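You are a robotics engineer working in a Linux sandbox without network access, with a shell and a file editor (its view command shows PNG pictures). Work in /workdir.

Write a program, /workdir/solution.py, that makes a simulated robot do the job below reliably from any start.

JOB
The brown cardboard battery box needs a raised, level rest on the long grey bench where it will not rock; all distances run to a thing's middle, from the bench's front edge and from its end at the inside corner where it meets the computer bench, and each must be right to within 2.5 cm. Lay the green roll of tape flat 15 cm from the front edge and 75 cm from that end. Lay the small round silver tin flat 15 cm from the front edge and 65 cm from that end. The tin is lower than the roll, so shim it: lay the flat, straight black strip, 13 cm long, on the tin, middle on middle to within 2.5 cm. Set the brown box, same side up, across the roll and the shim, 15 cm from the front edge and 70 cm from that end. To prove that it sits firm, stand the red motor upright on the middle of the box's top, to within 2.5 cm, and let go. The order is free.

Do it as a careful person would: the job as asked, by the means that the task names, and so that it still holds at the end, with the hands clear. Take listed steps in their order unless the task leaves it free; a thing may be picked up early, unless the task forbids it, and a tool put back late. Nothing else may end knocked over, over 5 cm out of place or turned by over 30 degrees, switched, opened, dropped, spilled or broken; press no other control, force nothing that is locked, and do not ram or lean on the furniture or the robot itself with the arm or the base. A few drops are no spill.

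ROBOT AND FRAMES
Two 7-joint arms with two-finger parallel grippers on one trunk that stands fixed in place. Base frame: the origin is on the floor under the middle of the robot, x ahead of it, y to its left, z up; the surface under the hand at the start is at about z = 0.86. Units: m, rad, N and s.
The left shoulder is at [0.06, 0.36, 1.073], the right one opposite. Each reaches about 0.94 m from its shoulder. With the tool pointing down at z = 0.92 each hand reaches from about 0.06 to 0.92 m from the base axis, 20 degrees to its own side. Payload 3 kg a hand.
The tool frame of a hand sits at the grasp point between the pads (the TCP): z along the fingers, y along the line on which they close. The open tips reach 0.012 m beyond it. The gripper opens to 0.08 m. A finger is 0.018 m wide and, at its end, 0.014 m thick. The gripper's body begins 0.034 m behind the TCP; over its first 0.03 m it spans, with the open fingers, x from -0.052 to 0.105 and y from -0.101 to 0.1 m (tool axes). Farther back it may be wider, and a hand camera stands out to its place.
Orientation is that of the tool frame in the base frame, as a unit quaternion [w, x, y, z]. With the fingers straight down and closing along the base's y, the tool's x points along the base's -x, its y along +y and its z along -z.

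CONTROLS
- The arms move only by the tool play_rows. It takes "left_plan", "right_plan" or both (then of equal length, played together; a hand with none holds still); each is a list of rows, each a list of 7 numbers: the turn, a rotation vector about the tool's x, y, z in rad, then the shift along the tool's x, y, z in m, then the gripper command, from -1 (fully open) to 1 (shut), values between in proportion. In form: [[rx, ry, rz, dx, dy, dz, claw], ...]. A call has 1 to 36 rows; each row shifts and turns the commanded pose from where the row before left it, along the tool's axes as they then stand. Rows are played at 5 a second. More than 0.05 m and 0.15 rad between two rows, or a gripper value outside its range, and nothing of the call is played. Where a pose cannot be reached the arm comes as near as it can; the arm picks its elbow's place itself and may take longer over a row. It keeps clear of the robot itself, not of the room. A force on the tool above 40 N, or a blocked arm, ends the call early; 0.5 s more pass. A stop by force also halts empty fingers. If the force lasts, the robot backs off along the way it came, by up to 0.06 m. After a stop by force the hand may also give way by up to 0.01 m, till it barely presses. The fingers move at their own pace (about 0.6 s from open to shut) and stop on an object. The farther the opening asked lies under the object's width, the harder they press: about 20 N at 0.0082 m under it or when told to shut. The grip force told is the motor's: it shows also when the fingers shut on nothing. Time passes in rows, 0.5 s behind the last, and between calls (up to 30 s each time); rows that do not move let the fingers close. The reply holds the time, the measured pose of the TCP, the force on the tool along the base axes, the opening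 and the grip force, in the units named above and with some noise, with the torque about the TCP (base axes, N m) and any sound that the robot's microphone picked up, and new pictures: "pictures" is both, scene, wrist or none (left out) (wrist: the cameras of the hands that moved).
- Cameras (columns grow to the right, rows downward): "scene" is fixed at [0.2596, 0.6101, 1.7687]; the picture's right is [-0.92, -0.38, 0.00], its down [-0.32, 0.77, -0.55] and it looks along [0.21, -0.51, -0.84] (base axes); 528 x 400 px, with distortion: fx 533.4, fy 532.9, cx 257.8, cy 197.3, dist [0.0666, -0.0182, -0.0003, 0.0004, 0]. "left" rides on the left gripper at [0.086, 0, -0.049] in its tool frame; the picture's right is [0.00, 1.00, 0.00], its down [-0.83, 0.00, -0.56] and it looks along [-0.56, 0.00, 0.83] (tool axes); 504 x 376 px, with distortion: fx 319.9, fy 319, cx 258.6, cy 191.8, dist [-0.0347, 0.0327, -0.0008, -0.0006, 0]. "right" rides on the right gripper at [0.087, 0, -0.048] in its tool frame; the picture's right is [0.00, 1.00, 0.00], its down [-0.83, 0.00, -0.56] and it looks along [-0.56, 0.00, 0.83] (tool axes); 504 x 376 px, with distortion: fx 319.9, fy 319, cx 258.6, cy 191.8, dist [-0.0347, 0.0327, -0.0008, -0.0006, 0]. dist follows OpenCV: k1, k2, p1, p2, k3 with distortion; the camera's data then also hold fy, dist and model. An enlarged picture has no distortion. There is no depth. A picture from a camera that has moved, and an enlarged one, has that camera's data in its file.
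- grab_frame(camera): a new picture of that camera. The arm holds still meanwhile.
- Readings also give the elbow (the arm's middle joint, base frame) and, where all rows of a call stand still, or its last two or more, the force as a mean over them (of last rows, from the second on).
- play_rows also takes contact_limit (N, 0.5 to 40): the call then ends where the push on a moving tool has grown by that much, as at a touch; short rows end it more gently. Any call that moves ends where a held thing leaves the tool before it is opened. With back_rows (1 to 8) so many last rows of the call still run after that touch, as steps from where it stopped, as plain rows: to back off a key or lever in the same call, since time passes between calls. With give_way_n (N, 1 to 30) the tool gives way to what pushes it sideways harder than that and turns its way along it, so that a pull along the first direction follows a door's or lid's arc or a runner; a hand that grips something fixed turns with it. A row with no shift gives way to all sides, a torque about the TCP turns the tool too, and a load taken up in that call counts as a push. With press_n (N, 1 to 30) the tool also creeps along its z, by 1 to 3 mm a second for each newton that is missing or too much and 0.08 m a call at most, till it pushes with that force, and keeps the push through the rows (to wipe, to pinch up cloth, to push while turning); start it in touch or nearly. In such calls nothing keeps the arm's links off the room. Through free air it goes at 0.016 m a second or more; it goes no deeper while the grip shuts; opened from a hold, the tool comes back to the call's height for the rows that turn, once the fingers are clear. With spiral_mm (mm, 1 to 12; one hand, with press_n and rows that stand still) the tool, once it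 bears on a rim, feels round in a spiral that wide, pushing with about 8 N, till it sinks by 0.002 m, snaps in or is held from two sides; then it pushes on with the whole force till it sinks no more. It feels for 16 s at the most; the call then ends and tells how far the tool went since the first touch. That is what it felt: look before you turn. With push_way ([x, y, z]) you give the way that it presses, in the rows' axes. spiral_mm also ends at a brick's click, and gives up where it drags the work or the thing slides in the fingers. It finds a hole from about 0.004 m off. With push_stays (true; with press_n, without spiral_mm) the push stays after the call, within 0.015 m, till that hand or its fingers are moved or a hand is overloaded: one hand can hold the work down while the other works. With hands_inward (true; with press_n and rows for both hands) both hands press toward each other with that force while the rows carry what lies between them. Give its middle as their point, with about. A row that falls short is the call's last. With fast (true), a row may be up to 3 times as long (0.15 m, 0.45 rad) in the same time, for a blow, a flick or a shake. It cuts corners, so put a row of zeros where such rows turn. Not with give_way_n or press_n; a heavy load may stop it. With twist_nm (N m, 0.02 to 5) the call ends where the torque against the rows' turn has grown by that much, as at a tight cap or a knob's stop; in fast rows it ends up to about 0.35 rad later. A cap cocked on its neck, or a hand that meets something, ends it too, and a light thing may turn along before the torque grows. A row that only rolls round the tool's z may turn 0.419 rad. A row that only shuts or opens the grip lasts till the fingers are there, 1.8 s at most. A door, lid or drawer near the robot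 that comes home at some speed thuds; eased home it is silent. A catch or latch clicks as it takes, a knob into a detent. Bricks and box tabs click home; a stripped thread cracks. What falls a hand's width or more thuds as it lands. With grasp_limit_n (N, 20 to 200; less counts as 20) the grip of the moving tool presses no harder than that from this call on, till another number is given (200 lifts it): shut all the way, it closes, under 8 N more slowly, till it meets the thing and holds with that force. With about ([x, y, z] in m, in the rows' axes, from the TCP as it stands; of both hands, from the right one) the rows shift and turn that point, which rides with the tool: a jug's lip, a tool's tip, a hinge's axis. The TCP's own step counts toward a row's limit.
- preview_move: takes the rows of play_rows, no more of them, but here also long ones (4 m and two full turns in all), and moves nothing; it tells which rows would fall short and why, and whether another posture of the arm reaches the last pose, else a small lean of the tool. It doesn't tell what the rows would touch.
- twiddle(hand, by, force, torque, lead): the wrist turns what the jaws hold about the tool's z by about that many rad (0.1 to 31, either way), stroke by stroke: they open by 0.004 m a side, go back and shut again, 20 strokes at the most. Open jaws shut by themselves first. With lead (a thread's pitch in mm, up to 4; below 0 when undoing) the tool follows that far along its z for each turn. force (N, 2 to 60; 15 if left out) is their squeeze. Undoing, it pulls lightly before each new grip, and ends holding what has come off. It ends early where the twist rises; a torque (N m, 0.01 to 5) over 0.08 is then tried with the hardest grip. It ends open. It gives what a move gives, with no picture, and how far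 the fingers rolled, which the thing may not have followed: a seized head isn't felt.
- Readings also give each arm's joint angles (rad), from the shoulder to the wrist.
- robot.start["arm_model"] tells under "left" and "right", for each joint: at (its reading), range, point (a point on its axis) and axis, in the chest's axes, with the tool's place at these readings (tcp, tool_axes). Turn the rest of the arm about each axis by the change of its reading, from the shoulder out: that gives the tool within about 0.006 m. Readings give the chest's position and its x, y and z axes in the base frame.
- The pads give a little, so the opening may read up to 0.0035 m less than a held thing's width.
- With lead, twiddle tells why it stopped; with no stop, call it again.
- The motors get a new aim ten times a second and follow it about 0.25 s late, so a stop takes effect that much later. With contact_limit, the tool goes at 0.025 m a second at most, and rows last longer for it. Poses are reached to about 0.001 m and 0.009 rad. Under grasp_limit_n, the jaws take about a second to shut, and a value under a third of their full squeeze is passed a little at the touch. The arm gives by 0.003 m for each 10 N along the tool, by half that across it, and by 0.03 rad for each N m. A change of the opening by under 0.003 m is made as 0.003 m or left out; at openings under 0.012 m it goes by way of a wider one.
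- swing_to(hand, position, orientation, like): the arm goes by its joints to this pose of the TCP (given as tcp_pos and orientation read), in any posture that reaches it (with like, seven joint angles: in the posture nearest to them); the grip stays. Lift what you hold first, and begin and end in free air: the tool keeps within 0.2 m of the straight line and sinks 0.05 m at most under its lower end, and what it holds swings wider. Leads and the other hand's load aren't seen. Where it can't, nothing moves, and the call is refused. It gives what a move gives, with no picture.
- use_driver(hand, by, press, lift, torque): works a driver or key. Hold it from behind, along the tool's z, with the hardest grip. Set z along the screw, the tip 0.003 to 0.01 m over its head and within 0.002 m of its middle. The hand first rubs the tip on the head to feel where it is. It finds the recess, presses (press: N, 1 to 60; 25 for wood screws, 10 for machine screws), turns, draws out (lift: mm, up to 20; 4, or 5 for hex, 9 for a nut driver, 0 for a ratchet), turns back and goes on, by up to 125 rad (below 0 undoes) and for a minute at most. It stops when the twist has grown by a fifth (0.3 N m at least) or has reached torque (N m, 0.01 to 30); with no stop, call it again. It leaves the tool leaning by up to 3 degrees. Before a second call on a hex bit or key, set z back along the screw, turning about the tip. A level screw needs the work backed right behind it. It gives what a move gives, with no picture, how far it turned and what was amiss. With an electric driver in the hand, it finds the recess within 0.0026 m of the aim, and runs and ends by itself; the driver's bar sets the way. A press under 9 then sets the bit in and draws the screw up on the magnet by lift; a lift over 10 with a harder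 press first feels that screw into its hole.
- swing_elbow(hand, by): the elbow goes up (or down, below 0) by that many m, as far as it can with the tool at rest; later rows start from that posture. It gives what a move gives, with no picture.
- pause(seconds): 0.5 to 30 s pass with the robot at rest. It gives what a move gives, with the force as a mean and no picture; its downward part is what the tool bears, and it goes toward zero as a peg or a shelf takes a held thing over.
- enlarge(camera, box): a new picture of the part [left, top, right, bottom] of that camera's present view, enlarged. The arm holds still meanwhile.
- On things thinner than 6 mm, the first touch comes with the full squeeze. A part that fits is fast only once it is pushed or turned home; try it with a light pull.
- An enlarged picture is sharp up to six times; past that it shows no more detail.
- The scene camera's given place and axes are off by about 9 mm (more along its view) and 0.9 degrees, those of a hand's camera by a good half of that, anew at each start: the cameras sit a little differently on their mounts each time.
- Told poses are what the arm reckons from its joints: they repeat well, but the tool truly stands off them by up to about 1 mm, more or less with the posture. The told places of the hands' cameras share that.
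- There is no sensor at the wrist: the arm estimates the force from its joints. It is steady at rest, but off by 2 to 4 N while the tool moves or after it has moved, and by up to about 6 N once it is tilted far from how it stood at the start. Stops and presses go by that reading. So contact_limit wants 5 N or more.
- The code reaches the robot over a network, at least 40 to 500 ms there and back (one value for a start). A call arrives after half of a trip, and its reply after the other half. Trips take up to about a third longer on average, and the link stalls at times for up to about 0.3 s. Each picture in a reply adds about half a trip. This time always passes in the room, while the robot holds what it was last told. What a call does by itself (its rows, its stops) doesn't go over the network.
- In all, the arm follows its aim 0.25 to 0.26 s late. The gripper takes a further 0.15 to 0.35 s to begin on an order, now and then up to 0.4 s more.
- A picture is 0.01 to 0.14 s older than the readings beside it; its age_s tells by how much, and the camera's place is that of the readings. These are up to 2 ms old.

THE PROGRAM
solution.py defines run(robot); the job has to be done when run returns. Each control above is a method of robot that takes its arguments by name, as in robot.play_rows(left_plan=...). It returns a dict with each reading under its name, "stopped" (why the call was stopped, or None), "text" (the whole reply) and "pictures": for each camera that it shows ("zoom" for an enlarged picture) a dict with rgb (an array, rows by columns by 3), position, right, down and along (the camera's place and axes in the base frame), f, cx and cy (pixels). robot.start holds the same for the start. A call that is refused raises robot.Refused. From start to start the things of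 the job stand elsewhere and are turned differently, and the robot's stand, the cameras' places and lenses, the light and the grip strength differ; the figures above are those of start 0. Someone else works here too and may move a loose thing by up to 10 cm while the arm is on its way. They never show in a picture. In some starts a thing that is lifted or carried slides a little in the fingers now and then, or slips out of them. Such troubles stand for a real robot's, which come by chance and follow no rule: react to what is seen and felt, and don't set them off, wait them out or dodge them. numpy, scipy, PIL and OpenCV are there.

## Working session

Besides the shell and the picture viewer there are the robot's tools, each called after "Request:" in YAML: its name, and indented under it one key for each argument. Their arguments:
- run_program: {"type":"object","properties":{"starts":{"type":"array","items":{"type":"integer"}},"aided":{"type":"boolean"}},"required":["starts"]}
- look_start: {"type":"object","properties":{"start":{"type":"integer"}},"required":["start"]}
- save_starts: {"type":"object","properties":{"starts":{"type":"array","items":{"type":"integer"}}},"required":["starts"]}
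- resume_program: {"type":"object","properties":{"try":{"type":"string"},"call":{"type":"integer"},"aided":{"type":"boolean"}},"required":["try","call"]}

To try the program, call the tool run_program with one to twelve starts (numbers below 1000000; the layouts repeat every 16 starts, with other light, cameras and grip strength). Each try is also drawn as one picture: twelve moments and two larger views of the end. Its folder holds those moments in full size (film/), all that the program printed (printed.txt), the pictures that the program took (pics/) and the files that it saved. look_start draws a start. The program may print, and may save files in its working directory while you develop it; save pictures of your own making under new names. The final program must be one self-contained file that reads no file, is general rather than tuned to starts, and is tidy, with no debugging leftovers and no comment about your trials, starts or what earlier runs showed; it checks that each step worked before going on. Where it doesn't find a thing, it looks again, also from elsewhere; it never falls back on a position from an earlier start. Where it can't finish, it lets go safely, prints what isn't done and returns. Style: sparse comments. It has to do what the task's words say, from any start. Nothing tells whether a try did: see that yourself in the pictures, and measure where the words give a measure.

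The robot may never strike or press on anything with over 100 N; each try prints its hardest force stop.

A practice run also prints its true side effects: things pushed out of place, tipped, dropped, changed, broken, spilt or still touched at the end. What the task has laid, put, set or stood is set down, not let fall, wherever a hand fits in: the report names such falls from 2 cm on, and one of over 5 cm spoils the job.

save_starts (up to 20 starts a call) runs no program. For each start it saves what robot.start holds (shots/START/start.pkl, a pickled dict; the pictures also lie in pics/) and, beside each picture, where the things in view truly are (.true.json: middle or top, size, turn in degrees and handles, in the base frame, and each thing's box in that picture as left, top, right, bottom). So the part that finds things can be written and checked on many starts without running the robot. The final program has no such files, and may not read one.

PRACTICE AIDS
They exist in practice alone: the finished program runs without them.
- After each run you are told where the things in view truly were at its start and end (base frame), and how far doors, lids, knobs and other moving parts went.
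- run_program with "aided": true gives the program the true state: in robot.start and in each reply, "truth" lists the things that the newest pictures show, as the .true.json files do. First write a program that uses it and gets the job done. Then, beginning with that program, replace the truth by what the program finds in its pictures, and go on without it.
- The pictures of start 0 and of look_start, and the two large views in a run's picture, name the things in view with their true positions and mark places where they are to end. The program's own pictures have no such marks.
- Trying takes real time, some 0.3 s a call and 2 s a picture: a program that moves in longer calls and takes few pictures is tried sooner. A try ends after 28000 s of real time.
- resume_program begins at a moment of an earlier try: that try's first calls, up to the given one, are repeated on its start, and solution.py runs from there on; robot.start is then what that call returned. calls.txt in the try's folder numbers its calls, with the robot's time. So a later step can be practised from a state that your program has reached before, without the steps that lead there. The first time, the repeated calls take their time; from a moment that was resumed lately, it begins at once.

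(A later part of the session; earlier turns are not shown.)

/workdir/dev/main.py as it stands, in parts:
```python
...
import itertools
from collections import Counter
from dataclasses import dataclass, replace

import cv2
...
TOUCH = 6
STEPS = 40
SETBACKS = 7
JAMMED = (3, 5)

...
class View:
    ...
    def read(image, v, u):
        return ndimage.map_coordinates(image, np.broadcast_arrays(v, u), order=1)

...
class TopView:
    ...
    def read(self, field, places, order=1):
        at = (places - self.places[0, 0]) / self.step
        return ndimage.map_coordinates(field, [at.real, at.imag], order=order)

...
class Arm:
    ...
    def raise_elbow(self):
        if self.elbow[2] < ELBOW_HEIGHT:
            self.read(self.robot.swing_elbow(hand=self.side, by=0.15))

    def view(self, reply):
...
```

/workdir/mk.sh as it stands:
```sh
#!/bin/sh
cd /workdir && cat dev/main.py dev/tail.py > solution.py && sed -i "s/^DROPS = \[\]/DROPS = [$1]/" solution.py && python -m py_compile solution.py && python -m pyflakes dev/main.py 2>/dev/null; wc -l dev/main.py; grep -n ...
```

Request:
run_program:
  starts: [32,33,34,35,36,37,38,87]
  aided: true

```text
start 32: the program ran to its end; ended at 247 s after 118 calls; force stops 0; side effects: none; picture: runs/018_start32/film.png
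truly, at the start (base frame, m): insulating tape middle [0.5, 0.03, 0.869], turned 180.0 degrees; solder paste tin middle [0.52, -0.12, 0.867], turned 180.0 degrees; frame arm middle [0.29, 0.05, 0.862], turned -90.0 degrees; battery box middle [0.465, 0.38, 1.01], turned -176.0 degrees; brushless motor middle [0.492, -0.25, 0.879], turned 180.0 degrees; black mapping drone second propeller middle [0.62, 0.18, 1.001], turned to 0.0 degrees (shut 0.0, open 360.0); grey inspection drone first propeller middle [0.575, 0.585, 1.12], turned to 0.0 degrees (shut 0.0, open 360.0); black mapping drone middle [0.455, 0.38, 0.927], turned 180.0 degrees; telemetry radio middle [0.56, -0.513, 1.02], turned 180.0 degrees; grey inspection drone fourth propeller middle [0.335, 0.585, 1.12], turned to 0.0 degrees (shut 0.0, open 360.0); black mapping drone third propeller middle [0.62, 0.58, 1.001], turned to 0.0 degrees (shut 0.0, open 360.0); gimbal box middle [0.51, -0.5, 0.915], turned -178.0 degrees; black mapping drone fourth propeller middle [0.29, 0.58, 1.001], turned to -0.0 degrees (shut 0.0, open 360.0)
truly, at the end (base frame, m): insulating tape middle [0.349, -0.08, 0.87], turned -165.0 degrees; drone bench top [0.44, 0.65, 0.86], turned 180.0 degrees; solder paste tin middle [0.348, -0.178, 0.867], turned 165.0 degrees; frame arm middle [0.35, -0.179, 0.876], turned -179.0 degrees; battery box middle [0.35, -0.128, 0.909], turned 90.0 degrees; brushless motor middle [0.342, -0.128, 0.958], turned 180.0 degrees; grey inspection drone fourth propeller middle [0.335, 0.585, 1.12], turned to 0.0 degrees (shut 0.0, open 360.0); grey inspection drone first propeller middle [0.575, 0.585, 1.12], turned to 0.0 degrees (shut 0.0, open 360.0); black mapping drone fourth propeller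 middle [0.29, 0.58, 1.001], turned to 0.0 degrees (shut 0.0, open 360.0); telemetry radio middle [0.56, -0.513, 1.02], turned 180.0 degrees; black mapping drone middle [0.455, 0.38, 0.927], turned 180.0 degrees; gimbal box middle [0.51, -0.5, 0.915], turned -178.0 degrees; black mapping drone third propeller middle [0.62, 0.58, 1.001], turned to 0.0 degrees (shut 0.0, open 360.0); speed controller middle [0.29, -0.44, 0.865], turned -150.0 degrees; grey inspection drone middle [0.455, 0.785, 0.986], turned -90.0 degrees; black mapping drone second propeller middle [0.62, 0.18, 1.001], turned to 0.0 degrees (shut 0.0, open 360.0)
truly, parts that move: black mapping drone second propeller turns from 0 (shut) to 360 (open) degrees: 0 at the start, 0 to 0 on the way, 0 at the end; grey inspection drone first propeller turns from 0 (shut) to 360 (open) degrees: 0 at the start, 0 to 0 on the way, 0 at the end; grey inspection drone fourth propeller turns from 0 (shut) to 360 (open) degrees: 0 at the start, 0 to 0 on the way, 0 at the end; black mapping drone third propeller turns from 0 (shut) to 360 (open) degrees: 0 at the start, 0 to 0 on the way, 0 at the end; black mapping drone fourth propeller turns from 0 (shut) to 360 (open) degrees: -0 at the start, -0 to -0 on the way, 0 at the end; black mapping drone first propeller turns from 0 (shut) to 360 (open) degrees: -0 at the start, -0 to -0 on the way, -0 at the end; copier copy button slides from 0 (shut) to 4 (open) mm: -0 at the start, -0 to -0 on the way, -0 at the end
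The job is done.
#37 tin r y30>15 l0 s0 c0.0 h4 #53 strip r y90>-0 l0 s-36 c2.6 h5 #71 tape l y15>30 l0 s0 c0.0 h3 #87 box l y4>-90 l0 s0 c0.4 h20 #103 motor r y0>-0 l0 s0 c0.0 h11 t=247

start 33: the program ran to its end; ended at 294 s after 138 calls; force stops 0; side effects: none; picture: runs/018_start33/film.png
truly, at the start (base frame, m): insulating tape middle [0.6, -0.02, 0.869], turned 180.0 degrees; solder paste tin middle [0.62, -0.17, 0.867], turned 180.0 degrees; frame arm middle [0.39, 0.0, 0.862], turned -90.0 degrees; battery box middle [0.565, 0.33, 1.01], turned -176.0 degrees; brushless motor middle [0.592, -0.3, 0.879], turned 180.0 degrees; black mapping drone first propeller middle [0.39, 0.13, 1.001], turned to -0.0 degrees (shut 0.0, open 360.0); black mapping drone second propeller middle [0.72, 0.13, 1.001], turned to 0.0 degrees (shut 0.0, open 360.0); black mapping drone middle [0.555, 0.33, 0.927], turned 180.0 degrees; telemetry radio middle [0.66, -0.563, 1.02], turned 180.0 degrees; grey inspection drone fourth propeller middle [0.435, 0.535, 1.12], turned to 0.0 degrees (shut 0.0, open 360.0); gimbal box middle [0.61, -0.55, 0.915], turned -178.0 degrees
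truly, at the end (base frame, m): insulating tape middle [0.449, -0.129, 0.87], turned -165.0 degrees; solder paste tin middle [0.448, -0.229, 0.867], turned -151.0 degrees; frame arm middle [0.448, -0.231, 0.876], turned -179.0 degrees; battery box middle [0.45, -0.179, 0.909], turned 90.0 degrees; brushless motor middle [0.441, -0.18, 0.958], turned 179.0 degrees; grey inspection drone fourth propeller middle [0.435, 0.535, 1.12], turned to 0.0 degrees (shut 0.0, open 360.0); black mapping drone first propeller middle [0.39, 0.13, 1.001], turned to 0.0 degrees (shut 0.0, open 360.0); black mapping drone middle [0.555, 0.33, 0.927], turned 180.0 degrees; speed controller middle [0.39, -0.49, 0.865], turned -150.0 degrees; telemetry radio middle [0.66, -0.563, 1.02], turned 180.0 degrees
truly, parts that move: black mapping drone first propeller turns from 0 (shut) to 360 (open) degrees: -0 at the start, -0 to -0 on the way, 0 at the end; black mapping drone second propeller turns from 0 (shut) to 360 (open) degrees: 0 at the start, 0 to 0 on the way, 0 at the end; grey inspection drone fourth propeller turns from 0 (shut) to 360 (open) degrees: 0 at the start, 0 to 0 on the way, 0 at the end; grey inspection drone first propeller turns from 0 (shut) to 360 (open) degrees: 0 at the start, 0 to 0 on the way, 0 at the end; black mapping drone fourth propeller turns from 0 (shut) to 360 (open) degrees: -0 at the start, -0 to -0 on the way, -0 at the end; black mapping drone third propeller turns from 0 (shut) to 360 (open) degrees: 0 at the start, 0 to 0 on the way, 0 at the end
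Setback: the tin is not where it was.
STOP 50 right stopped in row 7 (right hand): the held thing [0.4662, -0.2169, 0.9108] [0.5, -0.4, -1.3] 0.0026
Setback: the tin slipped out of the fingers.
The job is done.
#37 tin r y30>15 l0 s0 c0.0 #43 tin r y-75>-30 l-12 s0 c0.8 h4 #57 tin r y-15>-0 l0 s0 c0.0 h4 #73 strip r y90>-0 l0 s-48 c2.4 h5 #90 tape r y15>30 l0 s0 c0.0 h4 #107 box l y4>-90 l0 s0 c0.6 h21 #123 motor r y0>-0 l0 s0 c0.0 h11 t=294

start 34: the program ran to its end; ended at 254 s after 120 calls; force stops 0; side effects: none; picture: runs/018_start34/film.png
truly, at the start (base frame, m): insulating tape middle [0.5, 0.03, 0.869], turned 180.0 degrees; solder paste tin middle [0.52, -0.12, 0.867], turned 180.0 degrees; frame arm middle [0.29, 0.05, 0.862], turned -90.0 degrees; battery box middle [0.465, 0.38, 1.01], turned -176.0 degrees; brushless motor middle [0.492, -0.25, 0.879], turned 180.0 degrees; black mapping drone second propeller middle [0.62, 0.18, 1.001], turned to 0.0 degrees (shut 0.0, open 360.0); grey inspection drone first propeller middle [0.575, 0.585, 1.12], turned to 0.0 degrees (shut 0.0, open 360.0); black mapping drone middle [0.455, 0.38, 0.927], turned 180.0 degrees; black mapping drone first propeller middle [0.29, 0.18, 1.001], turned to -0.0 degrees (shut 0.0, open 360.0); black mapping drone third propeller middle [0.62, 0.58, 1.001], turned to 0.0 degrees (shut 0.0, open 360.0); grey inspection drone fourth propeller middle [0.335, 0.585, 1.12], turned to 0.0 degrees (shut 0.0, open 360.0); telemetry radio middle [0.56, -0.513, 1.02], turned 180.0 degrees
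truly, at the end (base frame, m): insulating tape middle [0.35, -0.082, 0.87], turned 165.0 degrees; solder paste tin middle [0.35, -0.182, 0.867], turned 164.0 degrees; frame arm middle [0.354, -0.183, 0.876], turned -180.0 degrees; battery box middle [0.35, -0.131, 0.909], turned 90.0 degrees; brushless motor middle [0.34, -0.13, 0.958], turned 165.0 degrees; grey inspection drone fourth propeller middle [0.335, 0.585, 1.12], turned to 0.0 degrees (shut 0.0, open 360.0); grey inspection drone first propeller middle [0.575, 0.585, 1.12], turned to 0.0 degrees (shut 0.0, open 360.0); black mapping drone fourth propeller middle [0.29, 0.58, 1.001], turned to 0.0 degrees (shut 0.0, open 360.0); telemetry radio middle [0.56, -0.513, 1.02], turned 180.0 degrees; black mapping drone middle [0.455, 0.38, 0.927], turned 180.0 degrees; black mapping drone first propeller middle [0.29, 0.18, 1.001], turned to 0.0 degrees (shut 0.0, open 360.0); gimbal box middle [0.51, -0.5, 0.915], turned -178.0 degrees; speed controller middle [0.29, -0.44, 0.865], turned -150.0 degrees; black mapping drone second propeller middle [0.62, 0.18, 1.001], turned to 0.0 degrees (shut 0.0, open 360.0)
truly, parts that move: black mapping drone second propeller turns from 0 (shut) to 360 (open) degrees: 0 at the start, 0 to 0 on the way, 0 at the end; grey inspection drone first propeller turns from 0 (shut) to 360 (open) degrees: 0 at the start, 0 to 0 on the way, 0 at the end; black mapping drone first propeller turns from 0 (shut) to 360 (open) degrees: -0 at the start, -0 to -0 on the way, 0 at the end; black mapping drone third propeller turns from 0 (shut) to 360 (open) degrees: 0 at the start, 0 to 0 on the way, 0 at the end; grey inspection drone fourth propeller turns from 0 (shut) to 360 (open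) degrees: 0 at the start, 0 to 0 on the way, 0 at the end; black mapping drone fourth propeller turns from 0 (shut) to 360 (open) degrees: -0 at the start, -0 to -0 on the way, 0 at the end; copier copy button slides from 0 (shut) to 4 (open) mm: -0 at the start, -0 to -0 on the way, -0 at the end
The job is done.
#37 tin r y30>15 l0 s0 c0.0 h4 #55 strip r y90>0 l0 s-36 c2.1 h5 #72 tape r y-15>-30 l0 s0 c0.0 h3 #89 box l y4>-90 l0 s0 c0.4 h22 #105 motor r y15>0 l0 s0 c0.0 h11 t=254

start 35: the program ran to its end; ended at 242 s after 118 calls; force stops 0; side effects: none; picture: runs/018_start35/film.png
truly, at the start (base frame, m): insulating tape middle [0.55, 0.03, 0.869], turned 180.0 degrees; solder paste tin middle [0.57, -0.12, 0.867], turned 180.0 degrees; frame arm middle [0.34, 0.05, 0.862], turned -90.0 degrees; battery box middle [0.515, 0.38, 1.01], turned -176.0 degrees; brushless motor middle [0.542, -0.25, 0.879], turned 180.0 degrees; black mapping drone second propeller middle [0.67, 0.18, 1.001], turned to 0.0 degrees (shut 0.0, open 360.0); black mapping drone middle [0.505, 0.38, 0.927], turned 180.0 degrees; telemetry radio middle [0.61, -0.513, 1.02], turned 180.0 degrees; black mapping drone first propeller middle [0.34, 0.18, 1.001], turned to -0.0 degrees (shut 0.0, open 360.0); gimbal box middle [0.56, -0.5, 0.915], turned -178.0 degrees; grey inspection drone fourth propeller middle [0.385, 0.585, 1.12], turned to 0.0 degrees (shut 0.0, open 360.0); black mapping drone third propeller middle [0.67, 0.58, 1.001], turned to 0.0 degrees (shut 0.0, open 360.0)
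truly, at the end (base frame, m): insulating tape middle [0.401, -0.078, 0.87], turned 165.0 degrees; solder paste tin middle [0.4, -0.178, 0.867], turned 165.0 degrees; frame arm middle [0.403, -0.179, 0.876], turned -179.0 degrees; battery box middle [0.402, -0.128, 0.909], turned 90.0 degrees; brushless motor middle [0.394, -0.129, 0.958], turned -180.0 degrees; grey inspection drone fourth propeller middle [0.385, 0.585, 1.12], turned to 0.0 degrees (shut 0.0, open 360.0); black mapping drone fourth propeller middle [0.34, 0.58, 1.001], turned to -0.0 degrees (shut 0.0, open 360.0); black mapping drone first propeller middle [0.34, 0.18, 1.001], turned to -0.0 degrees (shut 0.0, open 360.0); black mapping drone middle [0.505, 0.38, 0.927], turned 180.0 degrees; telemetry radio middle [0.61, -0.513, 1.02], turned 180.0 degrees; gimbal box middle [0.56, -0.5, 0.915], turned -178.0 degrees; speed controller middle [0.34, -0.44, 0.865], turned -150.0 degrees
truly, parts that move: black mapping drone second propeller turns from 0 (shut) to 360 (open) degrees: 0 at the start, 0 to 0 on the way, -0 at the end; black mapping drone first propeller turns from 0 (shut) to 360 (open) degrees: -0 at the start, -0 to -0 on the way, -0 at the end; grey inspection drone fourth propeller turns from 0 (shut) to 360 (open) degrees: 0 at the start, 0 to 0 on the way, 0 at the end; black mapping drone third propeller turns from 0 (shut) to 360 (open) degrees: 0 at the start, 0 to 0 on the way, -0 at the end; black mapping drone fourth propeller turns from 0 (shut) to 360 (open) degrees: -0 at the start, -0 to -0 on the way, -0 at the end; grey inspection drone first propeller turns from 0 (shut) to 360 (open) degrees: 0 at the start, 0 to 0 on the way, 0 at the end; copier copy button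 slides from 0 (shut) to 4 (open) mm: -0 at the start, -0 to -0 on the way, -0 at the end
The job is done.
#37 tin r y30>15 l0 s0 c0.0 h4 #53 strip r y90>0 l0 s-48 c2.3 h5 #71 tape l y-15>-30 l0 s0 c0.0 h4 #87 box l y4>-90 l0 s0 c0.4 h21 #103 motor r y0>0 l0 s0 c0.0 h11 t=242

start 36: the program ran to its end; ended at 276 s after 121 calls; force stops 0; side effects: none; picture: runs/018_start36/film.png
truly, at the start (base frame, m): insulating tape middle [0.5, 0.08, 0.869], turned 180.0 degrees; solder paste tin middle [0.52, -0.07, 0.867], turned 180.0 degrees; frame arm middle [0.29, 0.1, 0.862], turned -90.0 degrees; battery box middle [0.465, 0.43, 1.01], turned -176.0 degrees; brushless motor middle [0.492, -0.2, 0.879], turned 180.0 degrees; black mapping drone second propeller middle [0.62, 0.23, 1.001], turned to 0.0 degrees (shut 0.0, open 360.0); black mapping drone first propeller middle [0.29, 0.23, 1.001], turned to -0.0 degrees (shut 0.0, open 360.0); black mapping drone middle [0.455, 0.43, 0.927], turned 180.0 degrees
truly, at the end (base frame, m): insulating tape middle [0.348, -0.029, 0.87], turned -166.0 degrees; solder paste tin middle [0.346, -0.13, 0.867], turned 164.0 degrees; frame arm middle [0.35, -0.127, 0.876], turned -176.0 degrees; battery box middle [0.347, -0.081, 0.909], turned 90.0 degrees; brushless motor middle [0.34, -0.08, 0.958], turned 179.0 degrees; grey inspection drone fourth propeller middle [0.335, 0.635, 1.12], turned to 0.0 degrees (shut 0.0, open 360.0); grey inspection drone first propeller middle [0.575, 0.635, 1.12], turned to 0.0 degrees (shut 0.0, open 360.0); telemetry radio middle [0.56, -0.463, 1.02], turned 180.0 degrees; black mapping drone first propeller middle [0.29, 0.23, 1.001], turned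 to -0.0 degrees (shut 0.0, open 360.0); black mapping drone fourth propeller middle [0.29, 0.63, 1.001], turned to -0.0 degrees (shut 0.0, open 360.0); black mapping drone middle [0.455, 0.43, 0.927], turned 180.0 degrees; gimbal box middle [0.51, -0.45, 0.915], turned -178.0 degrees; black mapping drone third propeller middle [0.62, 0.63, 1.001], turned to -0.0 degrees (shut 0.0, open 360.0); speed controller middle [0.29, -0.39, 0.865], turned -150.0 degrees
truly, parts that move: black mapping drone second propeller turns from 0 (shut) to 360 (open) degrees: 0 at the start, 0 to 0 on the way, -0 at the end; black mapping drone first propeller turns from 0 (shut) to 360 (open) degrees: -0 at the start, -0 to -0 on the way, -0 at the end; grey inspection drone first propeller turns from 0 (shut) to 360 (open) degrees: 0 at the start, 0 to 0 on the way, 0 at the end; black mapping drone fourth propeller turns from 0 (shut) to 360 (open) degrees: -0 at the start, -0 to -0 on the way, -0 at the end; black mapping drone third propeller turns from 0 (shut) to 360 (open) degrees: 0 at the start, 0 to 0 on the way, -0 at the end; copier copy button slides from 0 (shut) to 4 (open) mm: -0 at the start, -0 to -0 on the way, -0 at the end; copier power button slides from 0 (shut) to 4 (open) mm: -0 at the start, -0 to -0 on the way, -0 at the end; grey inspection drone fourth propeller turns from 0 (shut) to 360 (open) degrees: 0 at the start, 0 to 0 on the way, 0 at the end
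The job is done.
#37 tin l y30>15 l0 s0 c0.0 h4 #54 strip r y90>-0 l0 s-48 c2.3 h5 #71 tape r y15>30 l0 s0 c0.0 h4 #90 box l y4>-90 l0 s0 c0.4 h20 #106 motor r y0>-0 l0 s0 c0.0 h12 t=276

start 37: the program ran to its end; ended at 258 s after 118 calls; force stops 0; side effects: none; picture: runs/018_start37/film.png
truly, at the start (base frame, m): insulating tape middle [0.6, -0.07, 0.869], turned -180.0 degrees; solder paste tin middle [0.62, -0.22, 0.867], turned -180.0 degrees; frame arm middle [0.39, -0.05, 0.862], turned -90.0 degrees; battery box middle [0.565, 0.28, 1.01], turned -176.0 degrees; brushless motor middle [0.592, -0.35, 0.879], turned -180.0 degrees; black mapping drone first propeller middle [0.39, 0.08, 1.001], turned to -0.0 degrees (shut 0.0, open 360.0); black mapping drone second propeller middle [0.72, 0.08, 1.001], turned to 0.0 degrees (shut 0.0, open 360.0); telemetry radio middle [0.66, -0.612, 1.02], turned -180.0 degrees; black mapping drone middle [0.555, 0.28, 0.927], turned -180.0 degrees; grey inspection drone fourth propeller middle [0.435, 0.485, 1.12], turned to 0.0 degrees (shut 0.0, open 360.0); gimbal box middle [0.61, -0.6, 0.915], turned -178.0 degrees
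truly, at the end (base frame, m): insulating tape middle [0.451, -0.181, 0.87], turned 165.0 degrees; solder paste tin middle [0.449, -0.282, 0.867], turned 165.0 degrees; frame arm middle [0.454, -0.283, 0.876], turned -179.0 degrees; battery box middle [0.451, -0.232, 0.909], turned 90.0 degrees; brushless motor middle [0.444, -0.231, 0.958], turned 165.0 degrees; grey inspection drone fourth propeller middle [0.435, 0.485, 1.12], turned to 0.0 degrees (shut 0.0, open 360.0); black mapping drone fourth propeller middle [0.39, 0.48, 1.001], turned to 0.0 degrees (shut 0.0, open 360.0); black mapping drone middle [0.555, 0.28, 0.927], turned -180.0 degrees; speed controller middle [0.39, -0.54, 0.865], turned -150.0 degrees; black mapping drone first propeller middle [0.39, 0.08, 1.001], turned to 0.0 degrees (shut 0.0, open 360.0)
truly, parts that move: black mapping drone first propeller turns from 0 (shut) to 360 (open) degrees: -0 at the start, -0 to -0 on the way, 0 at the end; black mapping drone second propeller turns from 0 (shut) to 360 (open) degrees: 0 at the start, 0 to 0 on the way, 0 at the end; grey inspection drone fourth propeller turns from 0 (shut) to 360 (open) degrees: 0 at the start, 0 to 0 on the way, 0 at the end; black mapping drone fourth propeller turns from 0 (shut) to 360 (open) degrees: -0 at the start, -0 to -0 on the way, 0 at the end; black mapping drone third propeller turns from 0 (shut) to 360 (open) degrees: 0 at the start, 0 to 0 on the way, 0 at the end; grey inspection drone first propeller turns from 0 (shut) to 360 (open) degrees: 0 at the start, 0 to 0 on the way, 0 at the end
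The job is done.
#37 tin r y30>15 l0 s0 c0.0 h4 #53 strip r y90>0 l0 s-48 c2.3 h5 #70 tape r y-15>-30 l0 s0 c0.0 h3 #87 box l y4>-90 l0 s0 c2.4 h27 #103 motor r y15>0 l0 s0 c0.0 h11 t=258

start 38: the program ran to its end; ended at 259 s after 126 calls; force stops 0; side effects: none; picture: runs/018_start38/film.png
truly, at the start (base frame, m): insulating tape middle [0.5, 0.03, 0.869], turned 180.0 degrees; solder paste tin middle [0.52, -0.12, 0.867], turned 180.0 degrees; frame arm middle [0.29, 0.05, 0.862], turned -90.0 degrees; battery box middle [0.465, 0.38, 1.01], turned -176.0 degrees; brushless motor middle [0.492, -0.25, 0.879], turned 180.0 degrees; black mapping drone second propeller middle [0.62, 0.18, 1.001], turned to 0.0 degrees (shut 0.0, open 360.0); black mapping drone first propeller middle [0.29, 0.18, 1.001], turned to -0.0 degrees (shut 0.0, open 360.0); black mapping drone middle [0.455, 0.38, 0.927], turned 180.0 degrees; grey inspection drone first propeller middle [0.575, 0.585, 1.12], turned to 0.0 degrees (shut 0.0, open 360.0); black mapping drone third propeller middle [0.62, 0.58, 1.001], turned to 0.0 degrees (shut 0.0, open 360.0); grey inspection drone fourth propeller middle [0.335, 0.585, 1.12], turned to 0.0 degrees (shut 0.0, open 360.0)
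truly, at the end (base frame, m): insulating tape middle [0.35, -0.078, 0.87], turned 165.0 degrees; solder paste tin middle [0.349, -0.178, 0.867], turned 179.0 degrees; frame arm middle [0.353, -0.18, 0.876], turned -178.0 degrees; battery box middle [0.35, -0.13, 0.909], turned 90.0 degrees; brushless motor middle [0.34, -0.13, 0.958], turned -180.0 degrees; grey inspection drone fourth propeller middle [0.335, 0.585, 1.12], turned to 0.0 degrees (shut 0.0, open 360.0); grey inspection drone first propeller middle [0.575, 0.585, 1.12], turned to 0.0 degrees (shut 0.0, open 360.0); black mapping drone fourth propeller middle [0.29, 0.58, 1.001], turned to 0.0 degrees (shut 0.0, open 360.0); telemetry radio middle [0.56, -0.513, 1.02], turned 180.0 degrees; black mapping drone middle [0.455, 0.38, 0.927], turned 180.0 degrees; black mapping drone first propeller middle [0.29, 0.18, 1.001], turned to 0.0 degrees (shut 0.0, open 360.0); gimbal box middle [0.51, -0.5, 0.915], turned -178.0 degrees; black mapping drone third propeller middle [0.62, 0.58, 1.001], turned to 0.0 degrees (shut 0.0, open 360.0); speed controller middle [0.29, -0.44, 0.865], turned -150.0 degrees; grey inspection drone middle [0.455, 0.785, 0.986], turned -90.0 degrees; black mapping drone second propeller middle [0.62, 0.18, 1.001], turned to 0.0 degrees (shut 0.0, open 360.0)
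truly, parts that move: black mapping drone second propeller turns from 0 (shut) to 360 (open) degrees: 0 at the start, 0 to 0 on the way, 0 at the end; black mapping drone first propeller turns from 0 (shut) to 360 (open) degrees: -0 at the start, -0 to -0 on the way, 0 at the end; grey inspection drone first propeller turns from 0 (shut) to 360 (open) degrees: 0 at the start, 0 to 0 on the way, 0 at the end; black mapping drone third propeller turns from 0 (shut) to 360 (open) degrees: 0 at the start, 0 to 0 on the way, 0 at the end; grey inspection drone fourth propeller turns from 0 (shut) to 360 (open) degrees: 0 at the start, 0 to 0 on the way, 0 at the end; black mapping drone fourth propeller turns from 0 (shut) to 360 (open) degrees: -0 at the start, -0 to -0 on the way, 0 at the end; copier copy button slides from 0 (shut) to 4 (open) mm: -0 at the start, -0 to -0 on the way, -0 at the end
Setback: the tin is not where it was.
The job is done.
#37 tin r y30>15 l0 s0 c0.0 #45 tin r y0>0 l0 s0 c0.0 h4 #61 strip r y90>0 l0 s-36 c2.5 h5 #78 tape r y-15>-30 l0 s0 c0.0 h4 #95 box l y4>-90 l0 s0 c0.4 h20 #111 motor r y0>0 l0 s0 c0.0 h11 t=259

start 87: the program ran to its end; ended at 414 s after 197 calls; force stops 0; side effects: none; picture: runs/018_start87/film.png
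truly, at the start (base frame, m): insulating tape middle [0.5, -0.07, 0.869], turned 180.0 degrees; solder paste tin middle [0.52, -0.22, 0.867], turned 180.0 degrees; frame arm middle [0.29, -0.05, 0.862], turned -90.0 degrees; battery box middle [0.465, 0.28, 1.01], turned -176.0 degrees; brushless motor middle [0.492, -0.35, 0.879], turned 180.0 degrees; black mapping drone second propeller middle [0.62, 0.08, 1.001], turned to 0.0 degrees (shut 0.0, open 360.0); black mapping drone first propeller middle [0.29, 0.08, 1.001], turned to -0.0 degrees (shut 0.0, open 360.0); black mapping drone middle [0.455, 0.28, 0.927], turned 180.0 degrees; telemetry radio middle [0.56, -0.613, 1.02], turned 180.0 degrees
truly, at the end (base frame, m): insulating tape middle [0.348, -0.181, 0.87], turned -165.0 degrees; solder paste tin middle [0.349, -0.28, 0.867], turned -152.0 degrees; frame arm middle [0.351, -0.278, 0.876], turned 1.0 degrees; battery box middle [0.349, -0.23, 0.909], turned 90.0 degrees; brushless motor middle [0.341, -0.229, 0.958], turned 165.0 degrees; grey inspection drone fourth propeller middle [0.335, 0.485, 1.12], turned to 0.0 degrees (shut 0.0, open 360.0); grey inspection drone first propeller middle [0.575, 0.485, 1.12], turned to 0.0 degrees (shut 0.0, open 360.0); black mapping drone third propeller middle [0.62, 0.48, 1.001], turned to 0.0 degrees (shut 0.0, open 360.0); black mapping drone middle [0.455, 0.28, 0.927], turned 180.0 degrees; telemetry radio middle [0.56, -0.613, 1.02], turned 180.0 degrees; gimbal box middle [0.51, -0.6, 0.915], turned -178.0 degrees
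truly, parts that move: black mapping drone second propeller turns from 0 (shut) to 360 (open) degrees: 0 at the start, 0 to 0 on the way, 0 at the end; black mapping drone first propeller turns from 0 (shut) to 360 (open) degrees: -0 at the start, -0 to -0 on the way, 0 at the end; grey inspection drone first propeller turns from 0 (shut) to 360 (open) degrees: 0 at the start, 0 to 0 on the way, 0 at the end; grey inspection drone fourth propeller turns from 0 (shut) to 360 (open) degrees: 0 at the start, 0 to 0 on the way, 0 at the end; black mapping drone third propeller turns from 0 (shut) to 360 (open) degrees: 0 at the start, 0 to 0 on the way, 0 at the end; black mapping drone fourth propeller turns from 0 (shut) to 360 (open) degrees: -0 at the start, -0 to -0 on the way, -0 at the end
STOP 44 right stopped in row 6 (right hand): the held thing [0.3973, -0.2725, 0.9108] [-0.2, -0.5, -0.3] 0.0005
Setback: the tin slipped out of the fingers.
STOP 58 right stopped in row 1 (right hand): the held thing [0.4605, -0.2571, 0.9102] [-0.6, -0.3, -1.2] 0.0
Setback: the tin slipped out of the fingers.
STOP 72 right stopped in row 5 (right hand): the held thing [0.3726, -0.2711, 0.9108] [0.0, 0.0, -1.1] 0.0348
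Setback: the tin slipped out of the fingers.
STOP 121 left stopped in row 11 (left hand): the held thing [0.3632, -0.2335, 0.9122] [-1.1, -0.3, -1.1] 0.017
Setback: the strip slipped out of the fingers.
The job is done.
#37 tin r y-75>-30 l15 s0 c1.3 h3 #51 tin r y-30>-15 l15 s0 c0.7 h3 #65 tin r y60>30 l15 s0 c0.9 h3 #79 tin r y-15>-0 l15 s0 c0.7 h3 #95 strip r y90>90 l0 s-48 c2.4 h3 #113 strip l y-89>-0 l0 s23 c1.9 h5 #130 strip l y-31>-0 l0 s-23 c1.0 h5 #149 tape r y15>30 l0 s0 c0.0 h4 #166 box l y4>-90 l0 s0 c0.5 h20 #182 motor r y15>-0 l0 s0 c0.0 h11 t=414
```

```bash
cd /workdir && python - <<'E'
p='dev/main.py'
s=open(p).read()
def rep(a,b):
    global s
    assert s.count(a)==1,(a,s.count(a))
    s=s.replace(a,b)
rep("STEPS = 40\nSETBACKS = 7\n","STEPS = 50\nSETBACKS = 9\n")
rep("from collections import Counter\n","from collections import Counter\nfrom contextlib import suppress\n")
rep("""            self.read(self.robot.swing_elbow(hand=self.side, by=0.15))
""","""            with suppress(self.robot.Refused):
                self.read(self.robot.swing_elbow(hand=self.side, by=0.15))
""")
open(p,'w').write(s)
E
cp dev/main.py solution.py; python -m py_compile solution.py; awk 'length>112{print FILENAME": "FNR": "length}' solution.py; python - <<'E'
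import ast,re
s=open('/workdir/solution.py').read(); t=ast.parse(s)
names=[n.name for n in ast.walk(t) if isinstance(n,(ast.FunctionDef,ast.ClassDef))]+[x.id for n in t.body if isinstance(n,ast.Assign) for x in n.targets]+[a.asname or a.name for n in t.body if isinstance(n,(ast.Import,ast.ImportFrom)) for a in n.names]
print([n for n in names if len(re.findall(r'\b'+n+r'\b',s))<2])
E
grep -n "truth\|open(\|pickle" solution.py
```

```text
[]
```

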